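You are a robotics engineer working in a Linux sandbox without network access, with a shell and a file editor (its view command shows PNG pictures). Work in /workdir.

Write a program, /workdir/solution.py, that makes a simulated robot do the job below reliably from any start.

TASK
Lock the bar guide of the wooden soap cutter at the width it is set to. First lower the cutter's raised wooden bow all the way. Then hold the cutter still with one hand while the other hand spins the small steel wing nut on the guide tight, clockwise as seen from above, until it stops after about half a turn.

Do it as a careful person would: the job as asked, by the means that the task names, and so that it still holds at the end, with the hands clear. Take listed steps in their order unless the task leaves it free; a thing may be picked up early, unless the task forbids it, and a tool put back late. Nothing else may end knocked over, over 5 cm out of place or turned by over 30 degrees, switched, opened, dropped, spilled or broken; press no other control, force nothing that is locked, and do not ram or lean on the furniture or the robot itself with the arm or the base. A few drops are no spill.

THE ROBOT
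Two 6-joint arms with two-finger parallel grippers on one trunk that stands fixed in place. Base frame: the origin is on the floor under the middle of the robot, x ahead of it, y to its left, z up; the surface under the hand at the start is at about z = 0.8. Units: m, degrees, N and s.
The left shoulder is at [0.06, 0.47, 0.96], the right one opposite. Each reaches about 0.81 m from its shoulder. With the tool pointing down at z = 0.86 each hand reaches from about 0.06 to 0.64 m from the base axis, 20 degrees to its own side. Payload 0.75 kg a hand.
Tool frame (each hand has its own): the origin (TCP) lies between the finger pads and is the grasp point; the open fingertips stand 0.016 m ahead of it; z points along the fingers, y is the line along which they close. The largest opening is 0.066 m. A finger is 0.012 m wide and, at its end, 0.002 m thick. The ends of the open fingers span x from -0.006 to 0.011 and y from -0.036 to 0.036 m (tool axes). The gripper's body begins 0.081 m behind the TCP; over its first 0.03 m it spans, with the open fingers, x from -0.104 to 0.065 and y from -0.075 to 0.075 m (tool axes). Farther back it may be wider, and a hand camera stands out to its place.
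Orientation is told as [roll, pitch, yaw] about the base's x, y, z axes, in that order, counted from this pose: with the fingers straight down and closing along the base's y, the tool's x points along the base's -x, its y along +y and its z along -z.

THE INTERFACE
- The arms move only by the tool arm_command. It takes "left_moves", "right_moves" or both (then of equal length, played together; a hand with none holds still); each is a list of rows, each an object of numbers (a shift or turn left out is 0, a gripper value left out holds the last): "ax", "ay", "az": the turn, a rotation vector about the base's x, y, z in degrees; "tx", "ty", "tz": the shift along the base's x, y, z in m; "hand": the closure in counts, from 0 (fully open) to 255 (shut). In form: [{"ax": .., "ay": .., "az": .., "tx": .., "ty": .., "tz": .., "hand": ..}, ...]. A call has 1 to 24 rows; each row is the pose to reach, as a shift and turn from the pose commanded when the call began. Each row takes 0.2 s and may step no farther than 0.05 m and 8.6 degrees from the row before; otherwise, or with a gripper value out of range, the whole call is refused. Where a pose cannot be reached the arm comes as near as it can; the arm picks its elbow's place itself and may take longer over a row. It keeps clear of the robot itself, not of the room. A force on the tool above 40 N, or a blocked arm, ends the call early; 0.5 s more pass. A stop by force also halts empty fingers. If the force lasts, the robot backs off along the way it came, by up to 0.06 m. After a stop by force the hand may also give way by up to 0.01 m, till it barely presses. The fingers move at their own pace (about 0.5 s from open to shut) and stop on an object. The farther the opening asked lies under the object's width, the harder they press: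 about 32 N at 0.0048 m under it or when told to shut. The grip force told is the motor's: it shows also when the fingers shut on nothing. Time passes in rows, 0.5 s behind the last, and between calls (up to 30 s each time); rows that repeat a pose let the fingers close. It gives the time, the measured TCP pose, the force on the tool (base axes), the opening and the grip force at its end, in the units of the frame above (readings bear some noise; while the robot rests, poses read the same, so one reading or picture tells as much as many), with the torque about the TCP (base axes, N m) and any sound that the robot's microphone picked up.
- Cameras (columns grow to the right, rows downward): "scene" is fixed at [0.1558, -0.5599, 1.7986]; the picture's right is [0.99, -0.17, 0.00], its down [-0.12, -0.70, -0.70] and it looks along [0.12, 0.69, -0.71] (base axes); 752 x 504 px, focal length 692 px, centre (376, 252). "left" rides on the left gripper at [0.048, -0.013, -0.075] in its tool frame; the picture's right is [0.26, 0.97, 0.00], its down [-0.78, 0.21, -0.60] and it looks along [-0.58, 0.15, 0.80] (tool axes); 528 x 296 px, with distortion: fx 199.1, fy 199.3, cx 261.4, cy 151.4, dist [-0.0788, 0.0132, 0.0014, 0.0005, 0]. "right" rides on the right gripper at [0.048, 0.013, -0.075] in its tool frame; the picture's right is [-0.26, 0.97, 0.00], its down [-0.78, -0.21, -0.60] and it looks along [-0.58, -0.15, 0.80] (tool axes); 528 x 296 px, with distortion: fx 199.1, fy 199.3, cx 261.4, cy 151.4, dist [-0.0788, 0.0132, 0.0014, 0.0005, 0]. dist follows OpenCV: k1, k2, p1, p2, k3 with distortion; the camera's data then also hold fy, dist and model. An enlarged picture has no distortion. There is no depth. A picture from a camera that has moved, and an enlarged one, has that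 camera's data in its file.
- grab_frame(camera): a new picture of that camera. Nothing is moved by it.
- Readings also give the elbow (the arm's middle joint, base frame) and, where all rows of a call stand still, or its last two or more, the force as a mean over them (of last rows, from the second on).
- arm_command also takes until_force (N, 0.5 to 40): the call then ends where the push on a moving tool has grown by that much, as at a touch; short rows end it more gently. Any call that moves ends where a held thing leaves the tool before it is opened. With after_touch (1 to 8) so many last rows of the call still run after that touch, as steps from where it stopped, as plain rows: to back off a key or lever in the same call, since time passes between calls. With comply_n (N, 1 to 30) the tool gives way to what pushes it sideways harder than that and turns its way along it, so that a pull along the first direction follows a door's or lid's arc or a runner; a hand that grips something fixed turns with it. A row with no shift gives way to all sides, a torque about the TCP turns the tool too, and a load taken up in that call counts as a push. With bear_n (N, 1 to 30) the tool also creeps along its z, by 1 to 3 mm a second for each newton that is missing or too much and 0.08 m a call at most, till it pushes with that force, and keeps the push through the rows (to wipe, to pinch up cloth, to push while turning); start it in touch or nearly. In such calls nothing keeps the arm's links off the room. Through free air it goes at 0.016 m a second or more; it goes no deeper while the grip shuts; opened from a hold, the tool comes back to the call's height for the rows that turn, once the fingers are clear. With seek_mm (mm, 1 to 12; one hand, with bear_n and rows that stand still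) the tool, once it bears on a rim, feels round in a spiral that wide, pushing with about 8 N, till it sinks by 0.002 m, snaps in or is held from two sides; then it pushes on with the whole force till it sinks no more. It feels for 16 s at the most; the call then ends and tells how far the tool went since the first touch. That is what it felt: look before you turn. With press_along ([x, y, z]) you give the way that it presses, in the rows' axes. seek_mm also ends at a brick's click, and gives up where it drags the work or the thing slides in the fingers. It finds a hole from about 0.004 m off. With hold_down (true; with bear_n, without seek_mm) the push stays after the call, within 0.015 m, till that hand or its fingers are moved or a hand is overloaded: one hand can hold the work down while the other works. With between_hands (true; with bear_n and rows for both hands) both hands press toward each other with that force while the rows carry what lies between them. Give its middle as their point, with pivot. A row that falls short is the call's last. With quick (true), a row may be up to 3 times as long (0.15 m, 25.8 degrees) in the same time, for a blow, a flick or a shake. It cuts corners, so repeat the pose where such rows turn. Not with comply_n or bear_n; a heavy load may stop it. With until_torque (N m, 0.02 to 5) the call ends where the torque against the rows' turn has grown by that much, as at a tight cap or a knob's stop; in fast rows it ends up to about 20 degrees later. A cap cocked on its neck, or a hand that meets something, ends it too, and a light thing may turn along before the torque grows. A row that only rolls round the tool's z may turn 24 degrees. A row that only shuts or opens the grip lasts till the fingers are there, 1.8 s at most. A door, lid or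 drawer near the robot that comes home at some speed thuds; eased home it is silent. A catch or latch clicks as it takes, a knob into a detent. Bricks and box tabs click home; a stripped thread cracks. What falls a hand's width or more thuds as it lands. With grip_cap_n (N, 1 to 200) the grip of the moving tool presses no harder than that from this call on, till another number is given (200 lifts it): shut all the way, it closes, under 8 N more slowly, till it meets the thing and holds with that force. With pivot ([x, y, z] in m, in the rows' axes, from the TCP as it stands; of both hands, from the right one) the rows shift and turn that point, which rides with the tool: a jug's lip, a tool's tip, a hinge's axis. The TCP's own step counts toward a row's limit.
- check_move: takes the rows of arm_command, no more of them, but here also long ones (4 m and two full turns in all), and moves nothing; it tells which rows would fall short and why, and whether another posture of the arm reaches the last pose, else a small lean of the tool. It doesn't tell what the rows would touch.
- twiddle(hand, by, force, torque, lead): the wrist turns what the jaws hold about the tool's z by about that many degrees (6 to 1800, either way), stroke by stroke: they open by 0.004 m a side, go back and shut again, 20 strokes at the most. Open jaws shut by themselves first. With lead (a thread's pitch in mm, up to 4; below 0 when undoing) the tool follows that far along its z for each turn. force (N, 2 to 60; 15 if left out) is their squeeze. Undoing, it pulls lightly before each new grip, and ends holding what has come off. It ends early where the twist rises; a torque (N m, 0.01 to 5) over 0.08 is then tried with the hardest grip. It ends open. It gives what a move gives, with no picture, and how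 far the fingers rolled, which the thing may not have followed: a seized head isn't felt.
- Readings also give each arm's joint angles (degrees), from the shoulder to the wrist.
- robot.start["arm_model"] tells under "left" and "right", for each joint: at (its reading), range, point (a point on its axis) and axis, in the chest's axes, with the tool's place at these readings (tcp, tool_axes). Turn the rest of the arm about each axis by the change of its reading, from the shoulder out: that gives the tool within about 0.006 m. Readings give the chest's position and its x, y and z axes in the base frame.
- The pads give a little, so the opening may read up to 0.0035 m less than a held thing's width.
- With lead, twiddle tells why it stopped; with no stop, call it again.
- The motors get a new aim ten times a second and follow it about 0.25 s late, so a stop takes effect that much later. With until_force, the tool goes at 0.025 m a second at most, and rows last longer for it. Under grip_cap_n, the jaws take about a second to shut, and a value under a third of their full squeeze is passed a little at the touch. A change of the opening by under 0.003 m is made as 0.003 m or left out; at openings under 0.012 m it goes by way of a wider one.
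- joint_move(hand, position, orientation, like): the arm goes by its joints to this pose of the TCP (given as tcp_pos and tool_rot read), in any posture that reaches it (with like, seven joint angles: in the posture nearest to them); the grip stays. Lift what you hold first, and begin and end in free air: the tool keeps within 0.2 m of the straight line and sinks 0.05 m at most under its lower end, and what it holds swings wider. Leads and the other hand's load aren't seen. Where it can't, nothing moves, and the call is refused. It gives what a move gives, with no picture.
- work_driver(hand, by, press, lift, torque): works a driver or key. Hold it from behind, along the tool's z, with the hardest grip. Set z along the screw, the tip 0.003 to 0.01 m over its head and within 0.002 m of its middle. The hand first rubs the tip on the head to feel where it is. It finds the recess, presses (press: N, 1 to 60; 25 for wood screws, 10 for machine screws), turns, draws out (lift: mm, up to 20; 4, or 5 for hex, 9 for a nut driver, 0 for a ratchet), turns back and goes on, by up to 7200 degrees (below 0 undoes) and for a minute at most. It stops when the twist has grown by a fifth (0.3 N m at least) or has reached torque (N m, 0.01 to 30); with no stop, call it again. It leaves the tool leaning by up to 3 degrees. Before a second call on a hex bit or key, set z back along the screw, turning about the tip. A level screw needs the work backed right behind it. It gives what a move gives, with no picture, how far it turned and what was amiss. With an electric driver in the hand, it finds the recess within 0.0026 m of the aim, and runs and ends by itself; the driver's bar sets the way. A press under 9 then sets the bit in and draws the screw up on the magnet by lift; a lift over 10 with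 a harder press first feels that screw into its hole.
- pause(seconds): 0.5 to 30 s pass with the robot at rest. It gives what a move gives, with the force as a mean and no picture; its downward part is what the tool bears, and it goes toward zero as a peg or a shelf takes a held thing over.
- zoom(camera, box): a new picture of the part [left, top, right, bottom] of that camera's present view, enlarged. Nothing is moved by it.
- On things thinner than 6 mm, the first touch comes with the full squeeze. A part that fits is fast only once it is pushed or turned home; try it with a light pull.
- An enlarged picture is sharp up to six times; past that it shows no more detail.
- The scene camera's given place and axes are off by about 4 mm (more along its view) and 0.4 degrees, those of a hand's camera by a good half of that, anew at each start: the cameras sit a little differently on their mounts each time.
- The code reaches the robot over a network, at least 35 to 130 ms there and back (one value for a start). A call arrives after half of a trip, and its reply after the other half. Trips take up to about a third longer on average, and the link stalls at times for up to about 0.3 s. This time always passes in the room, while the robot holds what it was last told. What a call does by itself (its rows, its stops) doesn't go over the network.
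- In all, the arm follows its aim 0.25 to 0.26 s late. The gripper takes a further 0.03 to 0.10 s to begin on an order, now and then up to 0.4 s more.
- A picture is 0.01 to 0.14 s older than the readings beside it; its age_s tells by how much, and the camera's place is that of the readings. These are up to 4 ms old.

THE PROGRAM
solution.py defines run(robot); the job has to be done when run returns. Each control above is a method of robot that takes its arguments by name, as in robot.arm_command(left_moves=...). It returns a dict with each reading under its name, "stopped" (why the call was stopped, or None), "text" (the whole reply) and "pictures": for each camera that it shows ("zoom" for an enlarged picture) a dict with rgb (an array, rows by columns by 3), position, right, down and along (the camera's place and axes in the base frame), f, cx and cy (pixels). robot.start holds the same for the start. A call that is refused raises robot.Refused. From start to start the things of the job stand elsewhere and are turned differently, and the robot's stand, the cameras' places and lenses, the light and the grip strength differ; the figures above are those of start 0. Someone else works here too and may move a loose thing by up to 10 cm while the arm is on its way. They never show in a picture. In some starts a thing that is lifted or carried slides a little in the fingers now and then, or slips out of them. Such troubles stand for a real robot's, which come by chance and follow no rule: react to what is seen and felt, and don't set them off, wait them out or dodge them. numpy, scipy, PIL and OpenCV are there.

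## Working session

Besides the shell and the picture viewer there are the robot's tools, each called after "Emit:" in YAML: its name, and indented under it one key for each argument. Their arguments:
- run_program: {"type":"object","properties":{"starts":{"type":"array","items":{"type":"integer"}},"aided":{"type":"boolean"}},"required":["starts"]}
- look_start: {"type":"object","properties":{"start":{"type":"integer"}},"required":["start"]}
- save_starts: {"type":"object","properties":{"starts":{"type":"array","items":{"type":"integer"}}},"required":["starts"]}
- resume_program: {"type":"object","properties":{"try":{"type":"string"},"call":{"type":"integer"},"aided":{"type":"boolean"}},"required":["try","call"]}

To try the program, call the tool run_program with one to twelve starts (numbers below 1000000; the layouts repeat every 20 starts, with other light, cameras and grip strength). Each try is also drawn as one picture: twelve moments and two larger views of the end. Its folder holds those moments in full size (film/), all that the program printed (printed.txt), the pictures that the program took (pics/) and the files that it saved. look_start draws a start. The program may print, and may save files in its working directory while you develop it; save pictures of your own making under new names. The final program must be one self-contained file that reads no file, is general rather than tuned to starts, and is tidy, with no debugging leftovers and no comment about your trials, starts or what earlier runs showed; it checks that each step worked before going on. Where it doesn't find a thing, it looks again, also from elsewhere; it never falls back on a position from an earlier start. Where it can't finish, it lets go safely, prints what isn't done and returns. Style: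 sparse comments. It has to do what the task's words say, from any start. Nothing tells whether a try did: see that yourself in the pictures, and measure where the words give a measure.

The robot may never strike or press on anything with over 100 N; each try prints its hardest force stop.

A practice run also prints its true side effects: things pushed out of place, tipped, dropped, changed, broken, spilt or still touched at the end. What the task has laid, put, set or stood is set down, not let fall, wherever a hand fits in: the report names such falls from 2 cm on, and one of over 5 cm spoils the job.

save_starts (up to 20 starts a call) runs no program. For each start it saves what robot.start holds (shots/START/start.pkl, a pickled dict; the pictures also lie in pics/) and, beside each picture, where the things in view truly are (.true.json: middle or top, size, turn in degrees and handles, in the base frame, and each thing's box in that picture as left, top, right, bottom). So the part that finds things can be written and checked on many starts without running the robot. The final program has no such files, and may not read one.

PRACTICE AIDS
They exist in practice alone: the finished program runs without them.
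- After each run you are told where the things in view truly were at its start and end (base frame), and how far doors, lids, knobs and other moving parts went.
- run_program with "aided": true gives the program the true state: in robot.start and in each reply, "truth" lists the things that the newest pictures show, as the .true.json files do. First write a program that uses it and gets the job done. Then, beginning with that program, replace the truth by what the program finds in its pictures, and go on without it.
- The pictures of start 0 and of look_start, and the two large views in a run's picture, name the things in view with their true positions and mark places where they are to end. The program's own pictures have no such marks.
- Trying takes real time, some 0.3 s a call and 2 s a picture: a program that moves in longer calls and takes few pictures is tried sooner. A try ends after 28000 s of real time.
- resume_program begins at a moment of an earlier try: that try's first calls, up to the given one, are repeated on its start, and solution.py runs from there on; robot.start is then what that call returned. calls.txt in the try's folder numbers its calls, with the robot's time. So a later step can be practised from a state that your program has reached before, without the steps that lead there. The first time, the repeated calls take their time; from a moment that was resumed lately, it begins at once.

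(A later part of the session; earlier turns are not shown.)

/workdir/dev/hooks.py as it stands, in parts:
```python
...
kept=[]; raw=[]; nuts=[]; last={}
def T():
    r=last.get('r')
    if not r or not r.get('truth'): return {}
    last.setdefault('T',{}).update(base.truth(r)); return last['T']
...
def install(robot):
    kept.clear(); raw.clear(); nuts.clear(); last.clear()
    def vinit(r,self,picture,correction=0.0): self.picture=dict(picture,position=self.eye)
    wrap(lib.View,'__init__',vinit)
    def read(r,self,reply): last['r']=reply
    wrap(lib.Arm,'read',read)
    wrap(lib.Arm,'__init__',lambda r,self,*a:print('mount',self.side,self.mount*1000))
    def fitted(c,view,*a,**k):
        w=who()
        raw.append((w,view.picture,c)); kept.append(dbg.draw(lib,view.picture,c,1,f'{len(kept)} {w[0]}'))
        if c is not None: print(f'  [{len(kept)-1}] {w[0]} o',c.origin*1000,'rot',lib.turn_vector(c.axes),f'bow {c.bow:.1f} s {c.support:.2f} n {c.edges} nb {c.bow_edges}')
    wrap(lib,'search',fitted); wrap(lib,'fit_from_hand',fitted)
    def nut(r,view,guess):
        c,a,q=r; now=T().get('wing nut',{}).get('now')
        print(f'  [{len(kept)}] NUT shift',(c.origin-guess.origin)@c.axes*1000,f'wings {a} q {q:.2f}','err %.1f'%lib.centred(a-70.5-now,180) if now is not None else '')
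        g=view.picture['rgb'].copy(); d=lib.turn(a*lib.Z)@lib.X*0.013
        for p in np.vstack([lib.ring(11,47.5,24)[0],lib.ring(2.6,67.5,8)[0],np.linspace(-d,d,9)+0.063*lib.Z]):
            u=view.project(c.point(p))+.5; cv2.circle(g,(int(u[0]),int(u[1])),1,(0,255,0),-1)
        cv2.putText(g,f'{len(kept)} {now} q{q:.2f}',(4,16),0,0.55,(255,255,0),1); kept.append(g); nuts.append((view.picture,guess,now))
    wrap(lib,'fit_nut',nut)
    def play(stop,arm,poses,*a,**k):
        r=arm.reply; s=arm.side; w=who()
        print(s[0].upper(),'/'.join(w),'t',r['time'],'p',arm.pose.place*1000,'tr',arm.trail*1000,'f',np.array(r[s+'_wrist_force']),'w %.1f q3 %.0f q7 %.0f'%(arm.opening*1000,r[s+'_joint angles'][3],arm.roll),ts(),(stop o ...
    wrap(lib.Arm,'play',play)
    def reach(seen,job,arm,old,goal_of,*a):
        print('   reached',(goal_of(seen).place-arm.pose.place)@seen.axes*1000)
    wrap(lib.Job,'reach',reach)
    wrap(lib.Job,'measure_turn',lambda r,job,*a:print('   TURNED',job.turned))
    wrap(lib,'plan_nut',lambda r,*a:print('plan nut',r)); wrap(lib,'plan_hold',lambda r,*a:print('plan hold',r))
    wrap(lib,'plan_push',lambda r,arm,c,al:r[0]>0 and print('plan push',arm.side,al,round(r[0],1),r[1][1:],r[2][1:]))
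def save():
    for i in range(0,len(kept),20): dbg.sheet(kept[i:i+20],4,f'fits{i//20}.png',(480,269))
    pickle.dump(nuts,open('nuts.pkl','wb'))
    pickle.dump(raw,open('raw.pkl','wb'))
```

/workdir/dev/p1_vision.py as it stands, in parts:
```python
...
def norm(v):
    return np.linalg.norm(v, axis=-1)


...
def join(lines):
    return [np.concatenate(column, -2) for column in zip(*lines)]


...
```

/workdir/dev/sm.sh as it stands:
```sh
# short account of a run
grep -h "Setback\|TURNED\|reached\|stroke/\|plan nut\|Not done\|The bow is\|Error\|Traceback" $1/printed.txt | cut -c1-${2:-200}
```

Emit:
run_program:
  starts: [0,1,3,5,8,9,10,11]
  aided: true

```text
start 0: the program ran to its end; ended at 154 s after 113 calls; force stops 0; side effects: none; picture: runs/015_start0/film.png
truly, at the start (base frame, m): cutter bow middle [0.49, 0.148, 0.948], turned to 68.0 degrees (shut 0.0, open 68.0); wooden soap cutter middle [0.357, 0.218, 0.858], turned -89.0 degrees; wing nut middle [0.369, 0.06, 0.854], turned to 180.0 degrees (shut 0.0, open 360.0); silicone loaf mould middle [0.598, -0.513, 0.835], turned -89.0 degrees; steel measuring tablespoon middle [0.592, 0.589, 0.804], turned -82.0 degrees
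truly, at the end (base frame, m): cutter bow middle [0.363, 0.14, 0.919], turned to -0.0 degrees (shut 0.0, open 68.0); wooden soap cutter middle [0.357, 0.213, 0.858], turned -89.0 degrees; wing nut middle [0.369, 0.055, 0.854], turned to 0.0 degrees (shut 0.0, open 360.0)
truly, parts that move: cutter bow turns from 0 (shut) to 68 (open) degrees: 68 at the start, -0 to 68 on the way, -0 at the end; wing nut turns from 0 (shut) to 360 (open) degrees: 180 at the start, 0 to 180 on the way, 0 at the end; mixing disc turns from 0 (shut) to 360 (open) degrees: 0 at the start, 0 to 0 on the way, 0 at the end; kitchen scale tare button slides from 0 (shut) to 2 (open) mm: -0 at the start, -0 to -0 on the way, -0 at the end; alcohol spray bottle trigger turns from 0 (shut) to 20 (open) degrees: -0 at the start, -0 to -0 on the way, -0 at the end
.6  61.2 805.7] rot [  1.8   1.5 -90. ] bow -0.1 s 0.78 n 147 nb 49
   reached [-1.3  0.2  2.3]
  [36] NUT shift [-0.5 -0.3  0.5] wings 72.0 q 0.71 err 1.5
R reach/tighten t 124.2 p [361.8  56.5 899.2] tr [-2.8 -3.7 -9.5] f [-11.4 -17.2   0.8] w 24.4 q3 68 q7 -102 | bow -0.0 nut 0.0 c [0.356, 0.212] -89.0  
  [37] NUT shift [-0.3 -0.4 -0.9] wings 69.0 q 0.61 err -1.5
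R reach/tighten t 126.2 p [363.4  57.3 878.5] tr [-1.7 -2.2 -6.8] f [ -7.9 -13.1   2.5] w 24.4 q3 66 q7 -102 | bow -0.0 nut 0.0 c [0.356, 0.212] -89.0  
  [38] NUT shift [ 0.3 -0.  -0.2] wings 69.0 q 0.58 err -1.5
   reached [ 1.9 -1.1 -2.8]
R stroke/tighten t 129.8 p [363.3  56.2 876.2] tr [-1.8 -3.3 -9.1] f [-4.4 -8.5  4.8] w 11.3 q3 66 q7 -102 | bow -0.0 nut 0.0 c [0.357, 0.213] -89.0  
R stroke/tighten t 133.2 p [363.2  58.6 877. ] tr [0. 0. 0.] f [-4.4 -8.8 -2.3] w 15.3 q3 66 q7 -65 | bow -0.0 nut -0.0 c [0.357, 0.213] -89.0 stopped in row 8 (right hand): the torque grew by the amount asked; th 
R stroke/tighten t 134.5 p [363.2  58.7 877.2] tr [-1.9 -0.8 -8.1] f [ 1.5  3.1 -2.1] w 24.2 q3 66 q7 -65 | bow -0.0 nut 0.0 c [0.357, 0.213] -89.0  
R stroke/tighten t 135.7 p [357.1  47.8 908.3] tr [  0.4   2.8 -13.3] f [10.2 21.  -2.2] w 24.2 q3 68 q7 -65 | bow -0.0 nut 0.0 c [0.357, 0.213] -89.0  
  [39] see o [366.2  63.2 805.5] rot [  1.7   1.5 -90.1] bow 0.1 s 0.82 n 193 nb 57
  [40] NUT shift [0.7 0.2 2.2] wings 69.0 q 0.68 err -1.5
   TURNED 180.0
R withdraw/lock_guide t 138.2 p [357.   47.  908.4] tr [  0.3   2.  -13.2] f [10.2 18.3 -2.9] w 24.2 q3 68 q7 -65 | bow -0.0 nut 0.0 c [0.357, 0.213] -89.0  
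R withdraw/lock_guide t 139.9 p [357.8  46.3 973.6] tr [  1.1   1.3 -18. ] f [ 1.1  0.1 -8.2] w 24.2 q3 59 q7 -65 | bow -0.0 nut 0.0 c [0.357, 0.213] -89.0  
R park/withdraw t 145.3 p [ 287.1 -413.6 1161.2] tr [ 7.1  6.4 11.2] f [10.1  3.9  9.3] w 65.9 q3 91 q7 15 | bow -0.0 nut 0.0 c [0.357, 0.213] -89.0  
L withdraw/lock_guide t 147.9 p [417.4 375.8 904.6] tr [-0.3 -4.2 -2. ] f [-2.4  0.6 -0.3] w 65.9 q3 112 q7 87 | bow -0.0 nut 0.0 c [0.357, 0.213] -89.0  
L withdraw/lock_guide t 149.5 p [415.2 376.1 963.7] tr [ -2.5  -3.9 -12.9] f [-0.8 -0.1 -9.6] w 65.9 q3 105 q7 83 | bow -0.0 nut 0.0 c [0.357, 0.213] -89.0  
L park/withdraw t 152.6 p [ 286.   415.9 1143.2] tr [ 6.  -4.1 -6.8] f [ 1.6  0.7 -7.9] w 65.9 q3 95 q7 -14 | bow -0.0 nut 0.0 c [0.357, 0.213] -89.0  
  [41] look o [371.7  54.9 805.1] rot [  0.3  -0.5 -88.8] bow 0.2 s 0.82 n 330 nb 110
The bow is down and the wing nut is tight.

start 1: the program ran to its end; ended at 149 s after 118 calls; force stops 0; side effects: none; picture: runs/015_start1/film.png
truly, at the start (base frame, m): cutter bow middle [0.33, 0.009, 0.948], turned to 68.0 degrees (shut 0.0, open 68.0); wooden soap cutter middle [0.454, -0.076, 0.858], turned 85.0 degrees; wing nut middle [0.46, 0.083, 0.854], turned to 180.0 degrees (shut 0.0, open 360.0)
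truly, at the end (base frame, m): cutter bow middle [0.459, -0.005, 0.919], turned to -0.0 degrees (shut 0.0, open 68.0); wooden soap cutter middle [0.456, -0.078, 0.858], turned 84.0 degrees; wing nut middle [0.465, 0.081, 0.854], turned to 0.0 degrees (shut 0.0, open 360.0)
truly, parts that move: cutter bow turns from 0 (shut) to 68 (open) degrees: 68 at the start, -0 to 68 on the way, -0 at the end; wing nut turns from 0 (shut) to 360 (open) degrees: 180 at the start, -0 to 180 on the way, 0 at the end; kitchen scale tare button slides from 0 (shut) to 2 (open) mm: -0 at the start, -0 to -0 on the way, -0 at the end; alcohol spray bottle trigger turns from 0 (shut) to 20 (open) degrees: -0 at the start, -0 to -0 on the way, -0 at the end
4 -3.7] f [ 2.8 -2.3  5.7] w 24.1 q3 72 q7 -32 | bow -0.0 nut 19.6 c [0.456, -0.078] 84.0  
  [37] NUT shift [ 0.5  0.6 -0.5] wings 90.0 q 0.67 err -0.1
L reach/tighten t 123.2 p [461.1  78.8 868.2] tr [-3.3  5.  -7.2] f [-15.   15.   -0.1] w 24.1 q3 72 q7 -32 | bow -0.0 nut 19.6 c [0.456, -0.078] 84.0  
  [38] NUT shift [0.3 0.8 0.7] wings 90.0 q 0.72 err -0.1
L reach/tighten t 125.0 p [461.7  77.6 871.5] tr [-3.5  4.  -8. ] f [-14.8  13.6  -1.2] w 24.1 q3 71 q7 -32 | bow -0.0 nut 19.6 c [0.456, -0.078] 84.0  
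  [39] NUT shift [-0.4 -0.5 -0.9] wings 90.0 q 0.72 err -0.1
   reached [ 0.6 -0.7 -0. ]
L stroke/tighten t 128.0 p [462.9  79.1 871.4] tr [-2.3  5.5 -8.1] f [-12.4  13.2   0.1] w 9.9 q3 71 q7 -32 | bow -0.0 nut 19.6 c [0.456, -0.078] 84.0  
L stroke/tighten t 131.4 p [463.2  75.7 872. ] tr [0. 0. 0.] f [ 13.3 -13.4   5.1] w 12.8 q3 70 q7 20 | bow -0.0 nut -0.0 c [0.456, -0.078] 84.0 stopped in row 11 (left hand): the torque grew by the amount asked; th 
L stroke/tighten t 132.7 p [463.9  75.2 873.9] tr [-1.3  1.6 -5.6] f [-0.9 -0.2 -2. ] w 23.8 q3 70 q7 20 | bow -0.0 nut 0.0 c [0.456, -0.078] 84.0  
L stroke/tighten t 133.8 p [457.7  81.7 900.7] tr [ -2.2  -0.6 -17.5] f [-0.4 -0.5 -9.1] w 23.8 q3 69 q7 20 | bow -0.0 nut 0.0 c [0.456, -0.078] 84.0  
  [40] see o [466.4  72.1 801.5] rot [-3.1 -1.8 82.5] bow 0.1 s 0.65 n 122 nb 30
  [41] NUT shift [ 1.  -0.8  1.3] wings 70.5 q 0.77 err 0.0
   TURNED 178.5
L withdraw/lock_guide t 136.4 p [458.1  81.7 902.5] tr [ -1.8  -0.6 -15.7] f [ 5.3 -5.2 -6.1] w 23.8 q3 69 q7 20 | bow -0.0 nut -0.0 c [0.456, -0.078] 84.0  
L withdraw/lock_guide t 138.0 p [460.1  79.4 971.7] tr [  0.2  -2.9 -16.5] f [ 0.4  0.4 -7.9] w 23.8 q3 59 q7 19 | bow -0.0 nut 0.0 c [0.456, -0.078] 84.0  
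L park/withdraw t 141.0 p [ 287.7  415.6 1155.7] tr [ 7.7 -4.4  5.7] f [10.  -3.2  7.2] w 66.1 q3 93 q7 -12 | bow -0.0 nut 0.0 c [0.456, -0.078] 84.0  
R withdraw/lock_guide t 143.2 p [ 375.3 -228.8  901.4] tr [-0.7 -0.5 -0.8] f [-0.3 -0.9  0.3] w 66.1 q3 109 q7 -60 | bow -0.0 nut 0.0 c [0.456, -0.078] 84.0  
R withdraw/lock_guide t 144.8 p [ 374.  -228.4  958.6] tr [ -2.   -0.1 -13.6] f [-1.2 -0.9 -9.1] w 66.1 q3 102 q7 -57 | bow -0.0 nut 0.0 c [0.456, -0.078] 84.0  
R park/withdraw t 147.8 p [ 284.2 -417.9 1147.7] tr [ 4.2  2.1 -2.3] f [-0.2  1.1 -9.4] w 66.1 q3 94 q7 13 | bow -0.0 nut 0.0 c [0.456, -0.078] 84.0  
  [42] look o [465.1  77.1 802.6] rot [-0.3 -0.2 83.1] bow -0.4 s 0.87 n 327 nb 114
The bow is down and the wing nut is tight.

start 3: the program ran to its end; ended at 116 s after 85 calls; force stops 0; side effects: none; picture: runs/015_start3/film.png
truly, at the start (base frame, m): cutter bow middle [0.496, 0.178, 0.948], turned to 68.0 degrees (shut 0.0, open 68.0); wooden soap cutter middle [0.365, 0.25, 0.858], turned -90.0 degrees; wing nut middle [0.373, 0.092, 0.854], turned to 180.0 degrees (shut 0.0, open 360.0); steel measuring tablespoon middle [0.542, 0.539, 0.804], turned -82.0 degrees; silicone loaf mould middle [0.548, -0.563, 0.835], turned -89.0 degrees; lavender oil bottle cap middle [0.65, 0.485, 0.88], turned -80.0 degrees
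truly, at the end (base frame, m): cutter bow middle [0.369, 0.18, 0.919], turned to -0.0 degrees (shut 0.0, open 68.0); wooden soap cutter middle [0.364, 0.252, 0.858], turned -90.0 degrees; wing nut middle [0.374, 0.094, 0.854], turned to 0.0 degrees (shut 0.0, open 360.0); steel measuring tablespoon middle [0.542, 0.539, 0.804], turned -82.0 degrees; silicone loaf mould middle [0.548, -0.563, 0.835], turned -89.0 degrees
truly, parts that move: cutter bow turns from 0 (shut) to 68 (open) degrees: 68 at the start, -0 to 68 on the way, -0 at the end; wing nut turns from 0 (shut) to 360 (open) degrees: 180 at the start, -0 to 180 on the way, 0 at the end; mixing disc turns from 0 (shut) to 360 (open) degrees: 0 at the start, 0 to 0 on the way, 0 at the end; alcohol spray bottle trigger turns from 0 (shut) to 20 (open) degrees: -0 at the start, -0 to -0 on the way, -0 at the end
25] see o [373.3  91.  799.6] rot [ -0.5   0.3 -89.8] bow -0.1 s 0.81 n 184 nb 59
   reached [ 1.8 -0.8 -1.6]
  [26] NUT shift [0.7 0.3 2. ] wings 73.5 q 0.65 err 3.0
R reach/tighten t 77.4 p [373.   82.7 872.2] tr [-1.3 -5.  -9.2] f [ -9.5 -18.1   1.3] w 24.2 q3 63 q7 -104 | bow -0.0 nut 180.0 c [0.364, 0.251] -90.0  
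  [27] NUT shift [-1.8 -0.8 -2.2] wings 70.5 q 0.66 err 0.0
R reach/tighten t 79.0 p [371.   87.1 869.2] tr [-1.1 -5.2 -9.9] f [-10.6 -17.4   1.9] w 24.2 q3 62 q7 -103 | bow -0.0 nut 180.0 c [0.364, 0.251] -90.0  
  [28] NUT shift [1.3 0.6 1.4] wings 70.5 q 0.60 err 0.0
   reached [1.2 0.3 2.1]
R stroke/tighten t 82.2 p [371.6  87.  868.3] tr [ -0.5  -5.3 -10.8] f [-1.1 -3.6  7.3] w 13.7 q3 62 q7 -103 | bow -0.0 nut 180.0 c [0.364, 0.252] -90.0  
R stroke/tighten t 95.0 p [373.6  85.8 867.4] tr [0. 0. 0.] f [-5.3 -8.1 -2. ] w 18.0 q3 62 q7 114 | bow -0.0 nut -0.0 c [0.364, 0.252] -90.0 stopped in row 14 (right hand): the torque grew by the amount asked; t 
R stroke/tighten t 96.2 p [373.9  87.3 869.4] tr [ 1.8 -5.  -9.7] f [4.3 6.1 0.5] w 24.5 q3 62 q7 114 | bow -0.0 nut -0.0 c [0.364, 0.252] -90.0  
R stroke/tighten t 97.4 p [364.5  74.9 900. ] tr [  1.9   0.9 -13.4] f [11.9 19.3 -2.6] w 23.8 q3 67 q7 115 | bow -0.0 nut 0.0 c [0.364, 0.252] -90.0  
  [29] see o [374.   91.1 800.8] rot [ -1.1  -0.1 -90. ] bow -0.5 s 0.92 n 98 nb 26
  [30] NUT shift [-0.5  0.1 -0. ] wings 70.5 q 0.79 err 0.0
   TURNED 178.5
R withdraw/lock_guide t 99.9 p [364.1  74.4 900.4] tr [  1.5   0.4 -13. ] f [ 9.9 16.2 -3.9] w 23.8 q3 67 q7 115 | bow -0.0 nut -0.0 c [0.364, 0.252] -90.0  
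R withdraw/lock_guide t 101.5 p [364.5  76.5 964.8] tr [  1.9   2.5 -18.6] f [ 0.2  0.2 -8. ] w 23.8 q3 57 q7 115 | bow -0.0 nut 0.0 c [0.364, 0.252] -90.0  
R park/withdraw t 106.9 p [ 288.4 -413.6 1162.4] tr [ 8.4  6.4 12.4] f [9.1 3.5 6.9] w 66.0 q3 90 q7 13 | bow -0.0 nut 0.0 c [0.364, 0.252] -90.0  
L withdraw/lock_guide t 109.4 p [427.9 410.2 906.6] tr [ 0.   2.5 -0.8] f [2.1 0.6 2.1] w 66.0 q3 110 q7 96 | bow -0.0 nut 0.0 c [0.364, 0.252] -90.0  
L withdraw/lock_guide t 111.0 p [428.6 410.3 965.1] tr [  0.7   2.6 -12.3] f [ 0.9 -0.2 -8.8] w 66.0 q3 102 q7 92 | bow -0.0 nut 0.0 c [0.364, 0.252] -90.0  
L park/withdraw t 114.8 p [ 286.6  422.3 1145.8] tr [ 6.6  2.3 -4.2] f [ 2.7  1.1 -7.9] w 66.0 q3 94 q7 -13 | bow -0.0 nut 0.0 c [0.364, 0.252] -90.0  
  [31] look o [372.8 108.1 805.8] rot [  0.6   0.1 -89.1] bow 0.3 s 0.77 n 314 nb 107
The bow is down and the wing nut is tight.

start 5: the program ran to its end; ended at 122 s after 91 calls; force stops 0; side effects: none; picture: runs/015_start5/film.png
truly, at the start (base frame, m): cutter bow middle [0.449, -0.083, 0.948], turned to 68.0 degrees (shut 0.0, open 68.0); wooden soap cutter middle [0.341, 0.021, 0.858], turned -105.0 degrees; wing nut middle [0.309, -0.134, 0.854], turned to 180.0 degrees (shut 0.0, open 360.0); steel measuring tablespoon middle [0.543, 0.539, 0.804], turned -82.0 degrees; lavender oil bottle cap middle [0.65, 0.485, 0.88], turned -80.0 degrees; alcohol spray bottle trigger middle [0.71, 0.631, 0.98], turned to -0.0 degrees (shut 0.0, open 20.0); lavender oil bottle middle [0.65, 0.485, 0.842], turned -80.0 degrees; alcohol spray bottle middle [0.71, 0.6, 0.912], turned -90.0 degrees
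truly, at the end (base frame, m): cutter bow middle [0.326, -0.051, 0.919], turned to -0.0 degrees (shut 0.0, open 68.0); wooden soap cutter middle [0.341, 0.021, 0.858], turned -105.0 degrees; wing nut middle [0.308, -0.134, 0.854], turned to 0.0 degrees (shut 0.0, open 360.0); silicone loaf mould middle [0.548, -0.563, 0.835], turned -89.0 degrees
truly, parts that move: cutter bow turns from 0 (shut) to 68 (open) degrees: 68 at the start, -0 to 68 on the way, -0 at the end; wing nut turns from 0 (shut) to 360 (open) degrees: 180 at the start, -0 to 180 on the way, 0 at the end; alcohol spray bottle trigger turns from 0 (shut) to 20 (open) degrees: -0 at the start, -0 to -0 on the way, -0 at the end; mixing disc turns from 0 (shut) to 360 (open) degrees: 0 at the start, 0 to 0 on the way, 0 at the end
5. ] bow -0.4 s 0.79 n 141 nb 49
   reached [-1.  -1.7  1.6]
  [29] NUT shift [ 0.3 -0.2 -2.7] wings 69.0 q 0.70 err -1.5
R reach/tighten t 85.8 p [ 314.5 -136.8  877.8] tr [-0.3 -0.1 -0.4] f [2.4 1.6 6.7] w 24.1 q3 103 q7 -94 | bow -0.0 nut 180.0 c [0.341, 0.021] -105.0  
  [30] NUT shift [-1.1 -0.5 -0.4] wings 70.5 q 0.62 err 0.0
R reach/tighten t 87.6 p [ 312.7 -139.7  867.7] tr [-0.1 -0.7 -0.4] f [2.2 0.6 7. ] w 24.1 q3 104 q7 -94 | bow -0.0 nut 180.0 c [0.341, 0.021] -105.0  
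  [31] NUT shift [-0.   0.3  1.1] wings 69.0 q 0.67 err -1.5
   reached [-0.6 -0.1  1.2]
R stroke/tighten t 90.6 p [ 311.8 -139.8  866.2] tr [-1.  -0.8 -1.9] f [-3.7 -5.8  1.8] w 9.9 q3 104 q7 -93 | bow -0.0 nut 180.0 c [0.341, 0.021] -105.0  
R stroke/tighten t 102.5 p [ 311.2 -140.6  865.2] tr [0. 0. 0.] f [-3.  -3.3 -3.3] w 12.9 q3 104 q7 118 | bow -0.0 nut -0.0 c [0.341, 0.021] -105.0 stopped in row 14 (right hand): the torque grew by the amount asked; t 
R stroke/tighten t 103.7 p [ 311.3 -140.5  865.4] tr [-1.5 -1.5 -2.7] f [-2.2 -1.9 -0.6] w 23.8 q3 104 q7 118 | bow -0.0 nut -0.0 c [0.341, 0.021] -105.0  
R stroke/tighten t 104.8 p [ 310.6 -142.7  895.4] tr [ -1.4  -1.7 -12.6] f [-0.4  0.5 -9.6] w 23.8 q3 101 q7 118 | bow -0.0 nut 0.0 c [0.341, 0.021] -105.0  
  [32] see o [ 312.3 -142.9  798.3] rot [  -2.4   -2.4 -105.3] bow -0.8 s 0.80 n 57 nb 6
  [33] NUT shift [ 0.1 -0.3 -0. ] wings 70.5 q 0.69 err 0.0
   TURNED 180.0
R withdraw/lock_guide t 107.2 p [ 311.  -142.3  896.8] tr [ -1.   -1.3 -11.2] f [ 1.2  2.7 -9.5] w 23.8 q3 101 q7 118 | bow -0.0 nut 0.0 c [0.341, 0.021] -105.0  
R withdraw/lock_guide t 108.7 p [ 312.5 -139.6  965. ] tr [  0.5   1.4 -13. ] f [ 0.4  0.8 -8.1] w 23.8 q3 93 q7 118 | bow -0.0 nut 0.0 c [0.341, 0.021] -105.0  
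R park/withdraw t 111.7 p [ 286.9 -414.7 1150.2] tr [6.9 5.3 0.2] f [6.3 2.7 0.1] w 65.7 q3 93 q7 13 | bow -0.0 nut 0.0 c [0.341, 0.021] -105.0  
L withdraw/lock_guide t 114.1 p [443.6 159.6 901.7] tr [-0.7  2.3 -5. ] f [-0.9  1.8  0.2] w 66.0 q3 80 q7 73 | bow -0.0 nut 0.0 c [0.341, 0.021] -105.0  
L withdraw/lock_guide t 115.7 p [444.3 157.4 957. ] tr [ -0.    0.1 -19.7] f [-0.3 -0.3 -7.1] w 66.0 q3 72 q7 71 | bow -0.0 nut 0.0 c [0.341, 0.021] -105.0  
L park/withdraw t 121.1 p [ 285.9  416.9 1150.8] tr [ 5.9 -3.1  0.8] f [ 9.  -2.7  6.7] w 66.0 q3 94 q7 -13 | bow -0.0 nut 0.0 c [0.341, 0.021] -105.0  
  [34] look o [ 321.6 -128.3  802.2] rot [   0.8    0.2 -104.8] bow 0.1 s 0.81 n 175 nb 79
The bow is down and the wing nut is tight.

start 8: the program ran to its end; ended at 124 s after 101 calls; force stops 0; side effects: none; picture: runs/015_start8/film.png
truly, at the start (base frame, m): cutter bow middle [0.211, 0.067, 0.948], turned to 68.0 degrees (shut 0.0, open 68.0); wooden soap cutter middle [0.338, -0.013, 0.858], turned 87.0 degrees; wing nut middle [0.338, 0.146, 0.854], turned to 180.0 degrees (shut 0.0, open 360.0); silicone loaf mould middle [0.548, -0.513, 0.835], turned -89.0 degrees
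truly, at the end (base frame, m): cutter bow middle [0.338, 0.06, 0.919], turned to -0.0 degrees (shut 0.0, open 68.0); wooden soap cutter middle [0.338, -0.013, 0.858], turned 87.0 degrees; wing nut middle [0.339, 0.146, 0.854], turned to -0.0 degrees (shut 0.0, open 360.0); silicone loaf mould middle [0.548, -0.513, 0.835], turned -89.0 degrees
truly, parts that move: cutter bow turns from 0 (shut) to 68 (open) degrees: 68 at the start, -0 to 68 on the way, -0 at the end; wing nut turns from 0 (shut) to 360 (open) degrees: 180 at the start, -0 to 180 on the way, -0 at the end
 o [338.4 141.8 800.5] rot [-1.5  1.  88.3] bow 0.5 s 0.91 n 82 nb 6
   reached [-1.1 -0.9  3. ]
  [32] NUT shift [-0.7  0.2  1.2] wings 72.0 q 0.68 err -0.1
L reach/tighten t 97.5 p [338.  143.8 880.9] tr [-0.5  1.5 -1. ] f [ 2.6 -2.2  6. ] w 24.1 q3 104 q7 -22 | bow -0.0 nut 1.6 c [0.338, -0.013] 87.0  
  [33] NUT shift [-0.   0.5 -0.4] wings 72.0 q 0.74 err -0.1
L reach/tighten t 99.4 p [336.5 145.1 870.8] tr [-1.4  1.9 -1.9] f [-0.7  1.6  4.7] w 24.1 q3 104 q7 -22 | bow -0.0 nut 1.6 c [0.338, -0.013] 87.0  
  [34] NUT shift [ 0.2 -0.1  0.1] wings 72.0 q 0.70 err -0.1
   reached [-0.3 -1.   0.9]
L stroke/tighten t 103.1 p [336.1 145.2 869.5] tr [-1.8  2.  -3.2] f [-1.8  1.6  5.8] w 10.5 q3 104 q7 -21 | bow -0.0 nut 1.6 c [0.338, -0.013] 87.0  
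L stroke/tighten t 107.0 p [336.2 143.2 870. ] tr [0. 0. 0.] f [ 2.2 -1.1  0.6] w 15.0 q3 104 q7 17 | bow -0.0 nut -0.0 c [0.338, -0.013] 87.0 stopped in row 9 (left hand): the torque grew by the amount asked; the 
L stroke/tighten t 108.2 p [336.3 143.1 870.1] tr [-1.6 -0.1 -2.6] f [-3.4  1.7 -2.5] w 23.8 q3 104 q7 17 | bow -0.0 nut 0.0 c [0.338, -0.013] 87.0  
L stroke/tighten t 109.4 p [334.  150.  900.6] tr [ -3.7  -0.1 -11.5] f [-1.4  0.6 -9.7] w 23.8 q3 103 q7 17 | bow -0.0 nut 0.0 c [0.338, -0.013] 87.0  
  [35] see o [338.8 140.7 801. ] rot [-1.8 -0.1 88.6] bow 0.1 s 0.61 n 122 nb 33
  [36] NUT shift [ 1.4 -0.8  0.8] wings 73.5 q 0.62 err 3.0
   TURNED 177.0
L withdraw/lock_guide t 111.8 p [334.4 149.7 902. ] tr [ -3.3  -0.4 -10.1] f [ 0.7  0.2 -8.2] w 23.8 q3 102 q7 17 | bow -0.0 nut 0.0 c [0.338, -0.013] 87.0  
L withdraw/lock_guide t 113.4 p [337.3 148.8 970.4] tr [ -0.4  -1.3 -11.7] f [-0.4  0.5 -9.8] w 23.8 q3 94 q7 15 | bow -0.0 nut 0.0 c [0.338, -0.013] 87.0  
L park/withdraw t 116.4 p [ 286.7  413.9 1150.3] tr [ 6.7 -6.1  0.3] f [ 2.3 -1.2 -5.5] w 65.6 q3 94 q7 -13 | bow -0.0 nut 0.0 c [0.338, -0.013] 87.0  
R withdraw/lock_guide t 118.8 p [ 265.2 -163.8  904.5] tr [ 0.1 -0.9 -1.5] f [-0.9 -0.9 -0.2] w 65.6 q3 119 q7 -44 | bow -0.0 nut -0.0 c [0.338, -0.013] 87.0  
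R withdraw/lock_guide t 120.3 p [ 264.7 -164.2  964.4] tr [ -0.4  -1.3 -11.6] f [ 0.7  0.4 -8.4] w 65.6 q3 112 q7 -41 | bow -0.0 nut -0.0 c [0.338, -0.013] 87.0  
R park/withdraw t 123.5 p [ 284.1 -416.6 1145.8] tr [ 4.1  3.4 -4.2] f [ 0.6  2.3 -8. ] w 65.6 q3 95 q7 13 | bow -0.0 nut -0.0 c [0.338, -0.013] 87.0  
  [37] look o [333.9 143.6 795.8] rot [-0.4  0.4 86.9] bow 0.2 s 0.87 n 319 nb 110
The bow is down and the wing nut is tight.

start 9: the program ran to its end; ended at 140 s after 103 calls; force stops 0; side effects: none; picture: runs/015_start9/film.png
truly, at the start (base frame, m): cutter bow middle [0.27, 0.0, 0.948], turned to 68.0 degrees (shut 0.0, open 68.0); wooden soap cutter middle [0.395, -0.082, 0.858], turned 86.0 degrees; wing nut middle [0.399, 0.077, 0.854], turned to 180.0 degrees (shut 0.0, open 360.0)
truly, at the end (base frame, m): cutter bow middle [0.396, -0.009, 0.919], turned to -0.0 degrees (shut 0.0, open 68.0); wooden soap cutter middle [0.395, -0.082, 0.858], turned 86.0 degrees; wing nut middle [0.399, 0.077, 0.854], turned to 0.0 degrees (shut 0.0, open 360.0)
truly, parts that move: cutter bow turns from 0 (shut) to 68 (open) degrees: 68 at the start, -0 to 68 on the way, -0 at the end; wing nut turns from 0 (shut) to 360 (open) degrees: 180 at the start, -0 to 180 on the way, 0 at the end
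 
  [31] see o [397.7  72.8 801.6] rot [-0.8  1.4 86.6] bow 0.4 s 0.95 n 60 nb 5
   reached [ 2.3  0.4 -3.8]
  [32] NUT shift [-0.6 -0.1  1.4] wings 70.5 q 0.68 err 0.0
L reach/tighten t 111.8 p [398.  75. 890.] tr [-0.3  1.9 -5.7] f [ 4.2 -3.7  4.8] w 24.5 q3 77 q7 -21 | bow -0.0 nut 0.0 c [0.395, -0.082] 86.0  
  [33] NUT shift [-0.   0.4 -0.3] wings 70.5 q 0.67 err 0.0
L reach/tighten t 114.3 p [396.9  76.4 874.5] tr [-1.3  2.7 -4.4] f [-4.8  6.6  3.1] w 24.5 q3 77 q7 -21 | bow -0.0 nut 0.0 c [0.395, -0.082] 86.0  
  [34] NUT shift [ 0.3 -0.6 -0.8] wings 70.5 q 0.74 err 0.0
   reached [-0.5 -1.8 -2.2]
L stroke/tighten t 117.9 p [397.7  76.2 873.2] tr [-0.5  2.5 -5.7] f [-10.3  12.9   1.3] w 9.8 q3 77 q7 -21 | bow -0.0 nut 0.0 c [0.395, -0.082] 86.0  
L stroke/tighten t 120.8 p [397.4  74.3 873.7] tr [0. 0. 0.] f [ 4.4 -4.   2.1] w 12.9 q3 77 q7 13 | bow -0.0 nut -0.0 c [0.395, -0.082] 86.0 stopped in row 8 (left hand): the torque grew by the amount asked; the 
L stroke/tighten t 122.1 p [397.5  74.5 873.8] tr [-0.7  0.8 -5.1] f [-1.1  0.9 -2.8] w 23.8 q3 77 q7 13 | bow -0.0 nut 0.0 c [0.395, -0.082] 86.0  
L stroke/tighten t 123.4 p [395.4  80.7 902.6] tr [ -2.9   0.  -15.7] f [ 0.6 -1.2 -8.2] w 23.8 q3 75 q7 13 | bow -0.0 nut 0.0 c [0.395, -0.082] 86.0  
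  [35] see o [397.7  71.1 802.1] rot [-0.8  0.8 87. ] bow 0.1 s 0.65 n 130 nb 46
  [36] NUT shift [ 0.3 -1.  -0.9] wings 73.5 q 0.67 err 3.0
   TURNED 177.0
L withdraw/lock_guide t 126.3 p [395.7  80.9 904.4] tr [ -2.6   0.2 -13.9] f [ 0.6 -2.7 -6.9] w 23.8 q3 75 q7 13 | bow -0.0 nut 0.0 c [0.395, -0.082] 86.0  
L withdraw/lock_guide t 128.0 p [399.   78.5 972. ] tr [  0.7  -2.2 -16.3] f [ 0.4 -0.4 -7. ] w 23.8 q3 65 q7 12 | bow -0.0 nut 0.0 c [0.395, -0.082] 86.0  
L park/withdraw t 131.1 p [ 287.4  414.5 1156.5] tr [ 7.4 -5.5  6.5] f [ 9.8 -3.5  6.6] w 66.1 q3 93 q7 -13 | bow -0.0 nut 0.0 c [0.395, -0.082] 86.0  
R withdraw/lock_guide t 133.9 p [ 319.9 -231.3  905.5] tr [ 0.4 -1.2 -1.3] f [-0.9 -1.  -1.7] w 65.8 q3 121 q7 -56 | bow -0.0 nut 0.0 c [0.395, -0.082] 86.0  
R withdraw/lock_guide t 135.5 p [ 319.5 -231.5  964.8] tr [  0.   -1.4 -12. ] f [ 0.4  0.8 -9.6] w 65.8 q3 113 q7 -53 | bow -0.0 nut 0.0 c [0.395, -0.082] 86.0  
R park/withdraw t 138.6 p [ 285.  -417.9 1144.9] tr [ 5.   2.1 -5.1] f [ 0.9  1.1 -8.7] w 65.8 q3 95 q7 12 | bow -0.0 nut 0.0 c [0.395, -0.082] 86.0  
  [37] look o [408.5  71.1 804.2] rot [-0.3  0.  86. ] bow 0.2 s 0.90 n 371 nb 137
The bow is down and the wing nut is tight.

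start 10: the program ran to its end; ended at 126 s after 94 calls; force stops 0; side effects: none; picture: runs/015_start10/film.png
truly, at the start (base frame, m): cutter bow middle [0.451, 0.01, 0.948], turned to 68.0 degrees (shut 0.0, open 68.0); wooden soap cutter middle [0.342, 0.113, 0.858], turned -104.0 degrees; wing nut middle [0.311, -0.042, 0.854], turned to 180.0 degrees (shut 0.0, open 360.0)
truly, at the end (base frame, m): cutter bow middle [0.329, 0.042, 0.919], turned to -0.0 degrees (shut 0.0, open 68.0); wooden soap cutter middle [0.343, 0.114, 0.858], turned -105.0 degrees; wing nut middle [0.311, -0.042, 0.854], turned to 0.0 degrees (shut 0.0, open 360.0); silicone loaf mould middle [0.548, -0.563, 0.835], turned -89.0 degrees
truly, parts that move: cutter bow turns from 0 (shut) to 68 (open) degrees: 68 at the start, -0 to 68 on the way, -0 at the end; wing nut turns from 0 (shut) to 360 (open) degrees: 180 at the start, -0 to 180 on the way, 0 at the end; mixing disc turns from 0 (shut) to 360 (open) degrees: 0 at the start, 0 to 0 on the way, 0 at the end
-3.3] f [-2.  -5.1  3.3] w 24.2 q3 84 q7 -86 | bow -0.0 nut 180.0 c [0.342, 0.113] -105.0  
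  [30] NUT shift [0.2 0.3 1. ] wings 70.5 q 0.66 err 0.0
R reach/tighten t 89.8 p [312.8 -46.  866.9] tr [-2.5 -4.2 -5.6] f [ -9.3 -16.4  -0.8] w 24.2 q3 84 q7 -85 | bow -0.0 nut 180.0 c [0.342, 0.113] -105.0  
  [31] NUT shift [-0.6 -0.8 -0.4] wings 69.0 q 0.72 err -1.5
R reach/tighten t 91.6 p [312.8 -43.  868. ] tr [-1.8 -4.6 -6.4] f [-10.2 -17.3  -1.3] w 24.2 q3 83 q7 -85 | bow -0.0 nut 180.0 c [0.342, 0.113] -105.0  
  [32] NUT shift [-0.4 -0.5 -0.7] wings 70.5 q 0.67 err 0.0
   reached [-0.6 -1.2  0.1]
R stroke/tighten t 95.0 p [311.6 -42.9 868.1] tr [-3.  -4.5 -6.3] f [-1.7 -3.2  5.4] w 9.9 q3 83 q7 -85 | bow -0.0 nut 180.0 c [0.343, 0.114] -105.0  
R stroke/tighten t 104.5 p [312.8 -44.7 867.1] tr [0. 0. 0.] f [1.2 1.6 2.2] w 12.1 q3 83 q7 123 | bow -0.0 nut -0.0 c [0.343, 0.114] -105.0 stopped in row 14 (right hand): the torque grew by the amount asked; t 
R stroke/tighten t 105.8 p [313.2 -42.2 867.3] tr [-1.4 -3.8 -7.1] f [-1.3 -3.4 -3.1] w 23.9 q3 83 q7 122 | bow -0.0 nut 0.0 c [0.343, 0.114] -105.0  
R stroke/tighten t 107.1 p [311.4 -45.  898.7] tr [ -0.8  -3.1 -15.5] f [-0.7 -3.4 -8.4] w 23.9 q3 80 q7 122 | bow -0.0 nut 0.0 c [0.343, 0.114] -105.0  
  [33] see o [315.7 -45.4 797.9] rot [  -0.4   -2.8 -104.1] bow -0.2 s 0.81 n 69 nb 12
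  [34] NUT shift [ 0.3 -0.4  0.1] wings 70.5 q 0.70 err 0.0
   TURNED 178.5
R withdraw/lock_guide t 110.1 p [311.6 -43.9 900.4] tr [ -0.6  -2.  -13.8] f [ 0.3 -0.4 -6.8] w 23.9 q3 80 q7 122 | bow -0.0 nut 0.0 c [0.343, 0.114] -105.0  
R withdraw/lock_guide t 111.7 p [312.7 -40.8 968.7] tr [  0.5   1.1 -15.5] f [-1.4 -3.  -8.6] w 23.9 q3 71 q7 122 | bow -0.0 nut 0.0 c [0.343, 0.114] -105.0  
R park/withdraw t 115.5 p [ 286.7 -414.1 1154.6] tr [6.7 5.9 4.6] f [9.9 3.9 9.3] w 65.7 q3 92 q7 13 | bow -0.0 nut 0.0 c [0.343, 0.114] -105.0  
L withdraw/lock_guide t 117.8 p [447.  261.9 900.7] tr [ 0.5  3.8 -3. ] f [ 4.7 -2.   2.3] w 66.0 q3 93 q7 79 | bow -0.0 nut 0.0 c [0.343, 0.114] -105.0  
L withdraw/lock_guide t 119.4 p [446.  260.7 957.3] tr [ -0.5   2.6 -16.4] f [ 0.5 -1.  -9.2] w 66.0 q3 85 q7 78 | bow -0.0 nut 0.0 c [0.343, 0.114] -105.0  
L park/withdraw t 124.8 p [ 287.1  421.7 1149.4] tr [ 7.1  1.7 -0.6] f [ 9.  -3.2  4.8] w 66.0 q3 94 q7 -12 | bow -0.0 nut 0.0 c [0.343, 0.114] -105.0  
  [35] look o [310.2 -28.2 808.6] rot [   0.1    0.1 -105. ] bow -0.0 s 0.69 n 279 nb 98
The bow is down and the wing nut is tight.

start 11: the program ran to its end; ended at 139 s after 115 calls; force stops 0; side effects: none; picture: runs/015_start11/film.png
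truly, at the start (base frame, m): cutter bow middle [0.277, 0.092, 0.948], turned to 68.0 degrees (shut 0.0, open 68.0); wooden soap cutter middle [0.397, 0.002, 0.858], turned 82.0 degrees; wing nut middle [0.409, 0.16, 0.854], turned to 180.0 degrees (shut 0.0, open 360.0)
truly, at the end (base frame, m): cutter bow middle [0.401, 0.075, 0.919], turned to -0.0 degrees (shut 0.0, open 68.0); wooden soap cutter middle [0.395, 0.002, 0.858], turned 82.0 degrees; wing nut middle [0.41, 0.16, 0.854], turned to 0.0 degrees (shut 0.0, open 360.0)
truly, parts that move: cutter bow turns from 0 (shut) to 68 (open) degrees: 68 at the start, -0 to 68 on the way, -0 at the end; wing nut turns from 0 (shut) to 360 (open) degrees: 180 at the start, -0 to 180 on the way, 0 at the end
.1 890.5] tr [ 0.1  0.5 -1.8] f [ 2.5 -1.2  6.8] w 24.4 q3 92 q7 -26 | bow -0.0 nut 24.4 c [0.395, 0.002] 82.0  
  [37] NUT shift [ 0.7 -0.4  0.4] wings 94.5 q 0.72 err -0.4
L reach/tighten t 111.5 p [408.  162.7 873.5] tr [-1.4  0.4 -2.4] f [-1.   0.1  5. ] w 24.4 q3 92 q7 -26 | bow -0.0 nut 24.4 c [0.395, 0.002] 82.0  
  [38] NUT shift [ 0.3 -0.4 -0.9] wings 96.0 q 0.77 err 1.1
L reach/tighten t 113.3 p [408.4 164.  871.3] tr [-3.   1.4 -4.4] f [-4.6  4.5  4.1] w 24.4 q3 92 q7 -27 | bow -0.0 nut 24.4 c [0.395, 0.002] 82.0  
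  [39] NUT shift [ 0.3 -0.   0. ] wings 94.5 q 0.75 err -0.4
   reached [-0.4 -1.7  1.9]
L stroke/tighten t 116.8 p [409.3 163.6 870.5] tr [-2.1  1.  -5.2] f [-4.5  4.3  3.6] w 10.1 q3 92 q7 -27 | bow -0.0 nut 24.4 c [0.395, 0.002] 82.0  
L stroke/tighten t 121.2 p [408.  162.2 871. ] tr [0. 0. 0.] f [ 2.3 -1.   2.4] w 14.8 q3 92 q7 33 | bow -0.0 nut -0.0 c [0.395, 0.002] 82.0 stopped in row 14 (left hand): the torque grew by the amount asked; th 
L stroke/tighten t 122.4 p [410.2 162.3 871.1] tr [-1.2 -0.3 -4.6] f [ 2.5 -1.9 -1.5] w 24.7 q3 92 q7 33 | bow -0.0 nut 0.0 c [0.395, 0.002] 82.0  
L stroke/tighten t 123.5 p [411.3 168.9 900.7] tr [ -1.2  -1.1 -14.3] f [-1.  -0.1 -8.4] w 24.7 q3 90 q7 33 | bow -0.0 nut -0.0 c [0.395, 0.002] 82.0  
  [40] see o [406.  157.  803.2] rot [-1.2  1.6 80.4] bow 0.0 s 0.67 n 118 nb 32
  [41] NUT shift [ 1.2 -0.7  0.9] wings 70.5 q 0.66 err 0.0
   TURNED 177.0
L withdraw/lock_guide t 126.1 p [411.9 168.8 902.1] tr [ -0.6  -1.2 -12.9] f [ 1.1 -0.7 -7.8] w 24.7 q3 90 q7 33 | bow -0.0 nut -0.0 c [0.395, 0.002] 82.0  
L withdraw/lock_guide t 127.7 p [415.  166.9 970.8] tr [  2.5  -3.1 -14.2] f [ 1.2  0.2 -8.5] w 24.7 q3 81 q7 31 | bow -0.0 nut 0.0 c [0.395, 0.002] 82.0  
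L park/withdraw t 130.7 p [ 288.5  416.5 1155.5] tr [ 8.5 -3.5  5.5] f [ 9.6 -3.5  8.3] w 66.0 q3 93 q7 -13 | bow -0.0 nut 0.0 c [0.395, 0.002] 82.0  
R withdraw/lock_guide t 133.1 p [ 310.2 -145.6  903. ] tr [-0.  -2.2 -2.6] f [-1.9 -2.1 -0.2] w 66.0 q3 110 q7 -39 | bow -0.0 nut 0.0 c [0.395, 0.002] 82.0  
R withdraw/lock_guide t 134.7 p [ 309.4 -145.9  960.4] tr [ -0.8  -2.5 -15.2] f [ 0.5  0.6 -8.8] w 66.0 q3 103 q7 -37 | bow -0.0 nut 0.0 c [0.395, 0.002] 82.0  
R park/withdraw t 137.7 p [ 284.3 -417.7 1145.1] tr [ 4.3  2.3 -4.9] f [ 0.8  1.8 -6.8] w 66.0 q3 95 q7 13 | bow -0.0 nut 0.0 c [0.395, 0.002] 82.0  
  [42] look o [411.4 161.5 807.3] rot [ 0.1 -0.3 81.9] bow 0.3 s 0.78 n 371 nb 141
The bow is down and the wing nut is tight.
```

```bash
cd /workdir/dev; python - <<'EOF'
s=open('hooks.py').read()
s=s.replace("def T():","LOG=[]\ndef print(*a): LOG.append(' '.join(map(str,a)))\ndef T():",1)
s=s.replace("    kept.clear(); raw.clear()","    import builtins\n    lib.print=lambda *a:(print(*a),builtins.print(*a))\n    LOG.clear(); kept.clear(); raw.clear()")
s=s.replace("def save():\n","def save():\n    open('log.txt','w').write('\\n'.join(LOG)+'\\n')\n")
s=s.replace("    pickle.dump(raw,open('raw.pkl','wb'))\n","")
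open('hooks.py','w').write(s)
EOF
sed -i 's/printed.txt/log.txt/' sm.sh
cat > stats.py <<'EOF'
import re,sys,glob,os,numpy as np
for d in sorted(sum([glob.glob(f'/workdir/runs/{p}') for p in sys.argv[1:]],[])):
    f=d+'/log.txt' if os.path.exists(d+'/log.txt') else d+'/printed.txt'; t=open(f).read()
    def mn(tag):
        v=np.array(re.findall(r'\] %s o .* s (\S+) n (\d+) nb (\d+)'%tag,t),float); return v.min(0).round(2).tolist() if len(v) else None
    q=np.array(re.findall(r'NUT .* q (\S+) err (\S+)',t),float).reshape(-1,2)
    F=np.array([np.linalg.norm([float(x) for x in m.split()]) for m in re.findall(r' f \[(.*?)\]',t)])
    bows=[float(b) for b in re.findall(r'look o .* bow (\S+)',t) if float(b)<10]
    print(d.split('/')[-1],'setb',t.count('Setback'),'look',mn('look'),'see',mn('see'),'nutq',q[:,0].min() if len(q) else None,'werr',abs(q[:,1]).max() if len(q) else None,'F %.0f'%F.max(),'bow',max(bows,default=None),'turned',re.findall(r'TURNED (\S+)',t),'its',t.count(' reach/tighten'),t.count(' reach/hold'))
EOF
python stats.py '014*' '015*'; grep -h "stroke/" ../runs/015_start0/printed.txt | cut -c1-220 | head -5
```

```text
014_start13 setb 0 look [0.88, 324.0, 111.0] see [0.57, 66.0, 2.0] nutq 0.61 werr 0.3 F 22 bow 0.1 turned ['0.0', '141.0', '180.0'] its 7 6
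014_start2 setb 0 look [0.81, 291.0, 117.0] see [0.53, 67.0, 1.0] nutq 0.6 werr 4.5 F 25 bow 0.2 turned ['0.0', '172.5', '175.5'] its 9 8
014_start4 setb 0 look [0.74, 293.0, 105.0] see [0.65, 78.0, 20.0] nutq 0.65 werr 1.5 F 28 bow 0.3 turned ['0.0', '180.0'] its 3 3
014_start6 setb 0 look [0.72, 175.0, 65.0] see [0.73, 62.0, 22.0] nutq 0.6 werr 1.5 F 26 bow 0.5 turned ['0.0', '178.5'] its 1 5
015_start0 setb 0 look [0.82, 249.0, 100.0] see [0.67, 42.0, 0.0] nutq 0.55 werr 1.5 F 28 bow 0.2 turned ['0.0', '178.5', '180.0'] its 5 2
015_start1 setb 0 look [0.86, 309.0, 113.0] see [0.58, 62.0, 2.0] nutq 0.57 werr 1.5 F 22 bow -0.4 turned ['0.0', '159.0', '178.5'] its 5 3
015_start10 setb 0 look [0.59, 110.0, 51.0] see [0.64, 69.0, 12.0] nutq 0.66 werr 1.5 F 26 bow 0.0 turned ['0.0', '178.5'] its 3 2
015_start11 setb 0 look [0.69, 309.0, 117.0] see [0.63, 53.0, 1.0] nutq 0.63 werr 3.0 F 19 bow 0.4 turned ['0.0', '153.0', '177.0'] its 6 2
015_start3 setb 0 look [0.67, 171.0, 52.0] see [0.71, 98.0, 26.0] nutq 0.6 werr 3.0 F 25 bow 0.4 turned ['0.0', '178.5'] its 2 2
015_start5 setb 0 look [0.72, 153.0, 79.0] see [0.72, 57.0, 6.0] nutq 0.62 werr 1.5 F 23 bow 0.1 turned ['0.0', '180.0'] its 2 3
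015_start8 setb 0 look [0.86, 306.0, 107.0] see [0.61, 48.0, 6.0] nutq 0.62 werr 3.0 F 27 bow 0.2 turned ['0.0', '178.5', '177.0'] its 3 2
015_start9 setb 0 look [0.82, 243.0, 67.0] see [0.59, 60.0, 5.0] nutq 0.67 werr 3.0 F 21 bow 0.5 turned ['0.0', '180.0', '177.0'] its 4 2
R stroke/tighten t 92.9 p [365.2  60.4 876.4] tr [-1.8 -3.  -8.2] f [ -8.9 -16.3   1.4] w 11.3 q3 64 q7 -100 | bow -0.0 nut 180.0 c [0.357, 0.218] -89.0  
R stroke/tighten t 108.4 p [357.   68.6 874.9] tr [-10.    5.2  -9.7] f [-0.6  7.   1.9] w 8.4 q3 64 q7 136 | bow -0.0 nut 7.6 c [0.359, 0.216] -88.0  
R stroke/tighten t 109.7 p [361.6  64.6 873.2] tr [ -5.4   1.2 -11.4] f [3.  8.9 1.9] w 24.6 q3 64 q7 136 | bow -0.0 nut 5.9 c [0.36, 0.216] -88.0  
R stroke/tighten t 110.9 p [355.6  48.9 892. ] tr [ -3.   -0.4 -29. ] f [11.1 21.1 -2.6] w 24.4 q3 67 q7 136 | bow -0.0 nut 0.0 c [0.356, 0.211] -89.0  
R stroke/tighten t 129.8 p [363.3  56.2 876.2] tr [-1.8 -3.3 -9.1] f [-4.4 -8.5  4.8] w 11.3 q3 66 q7 -102 | bow -0.0 nut 0.0 c [0.357, 0.213] -89.0  
```

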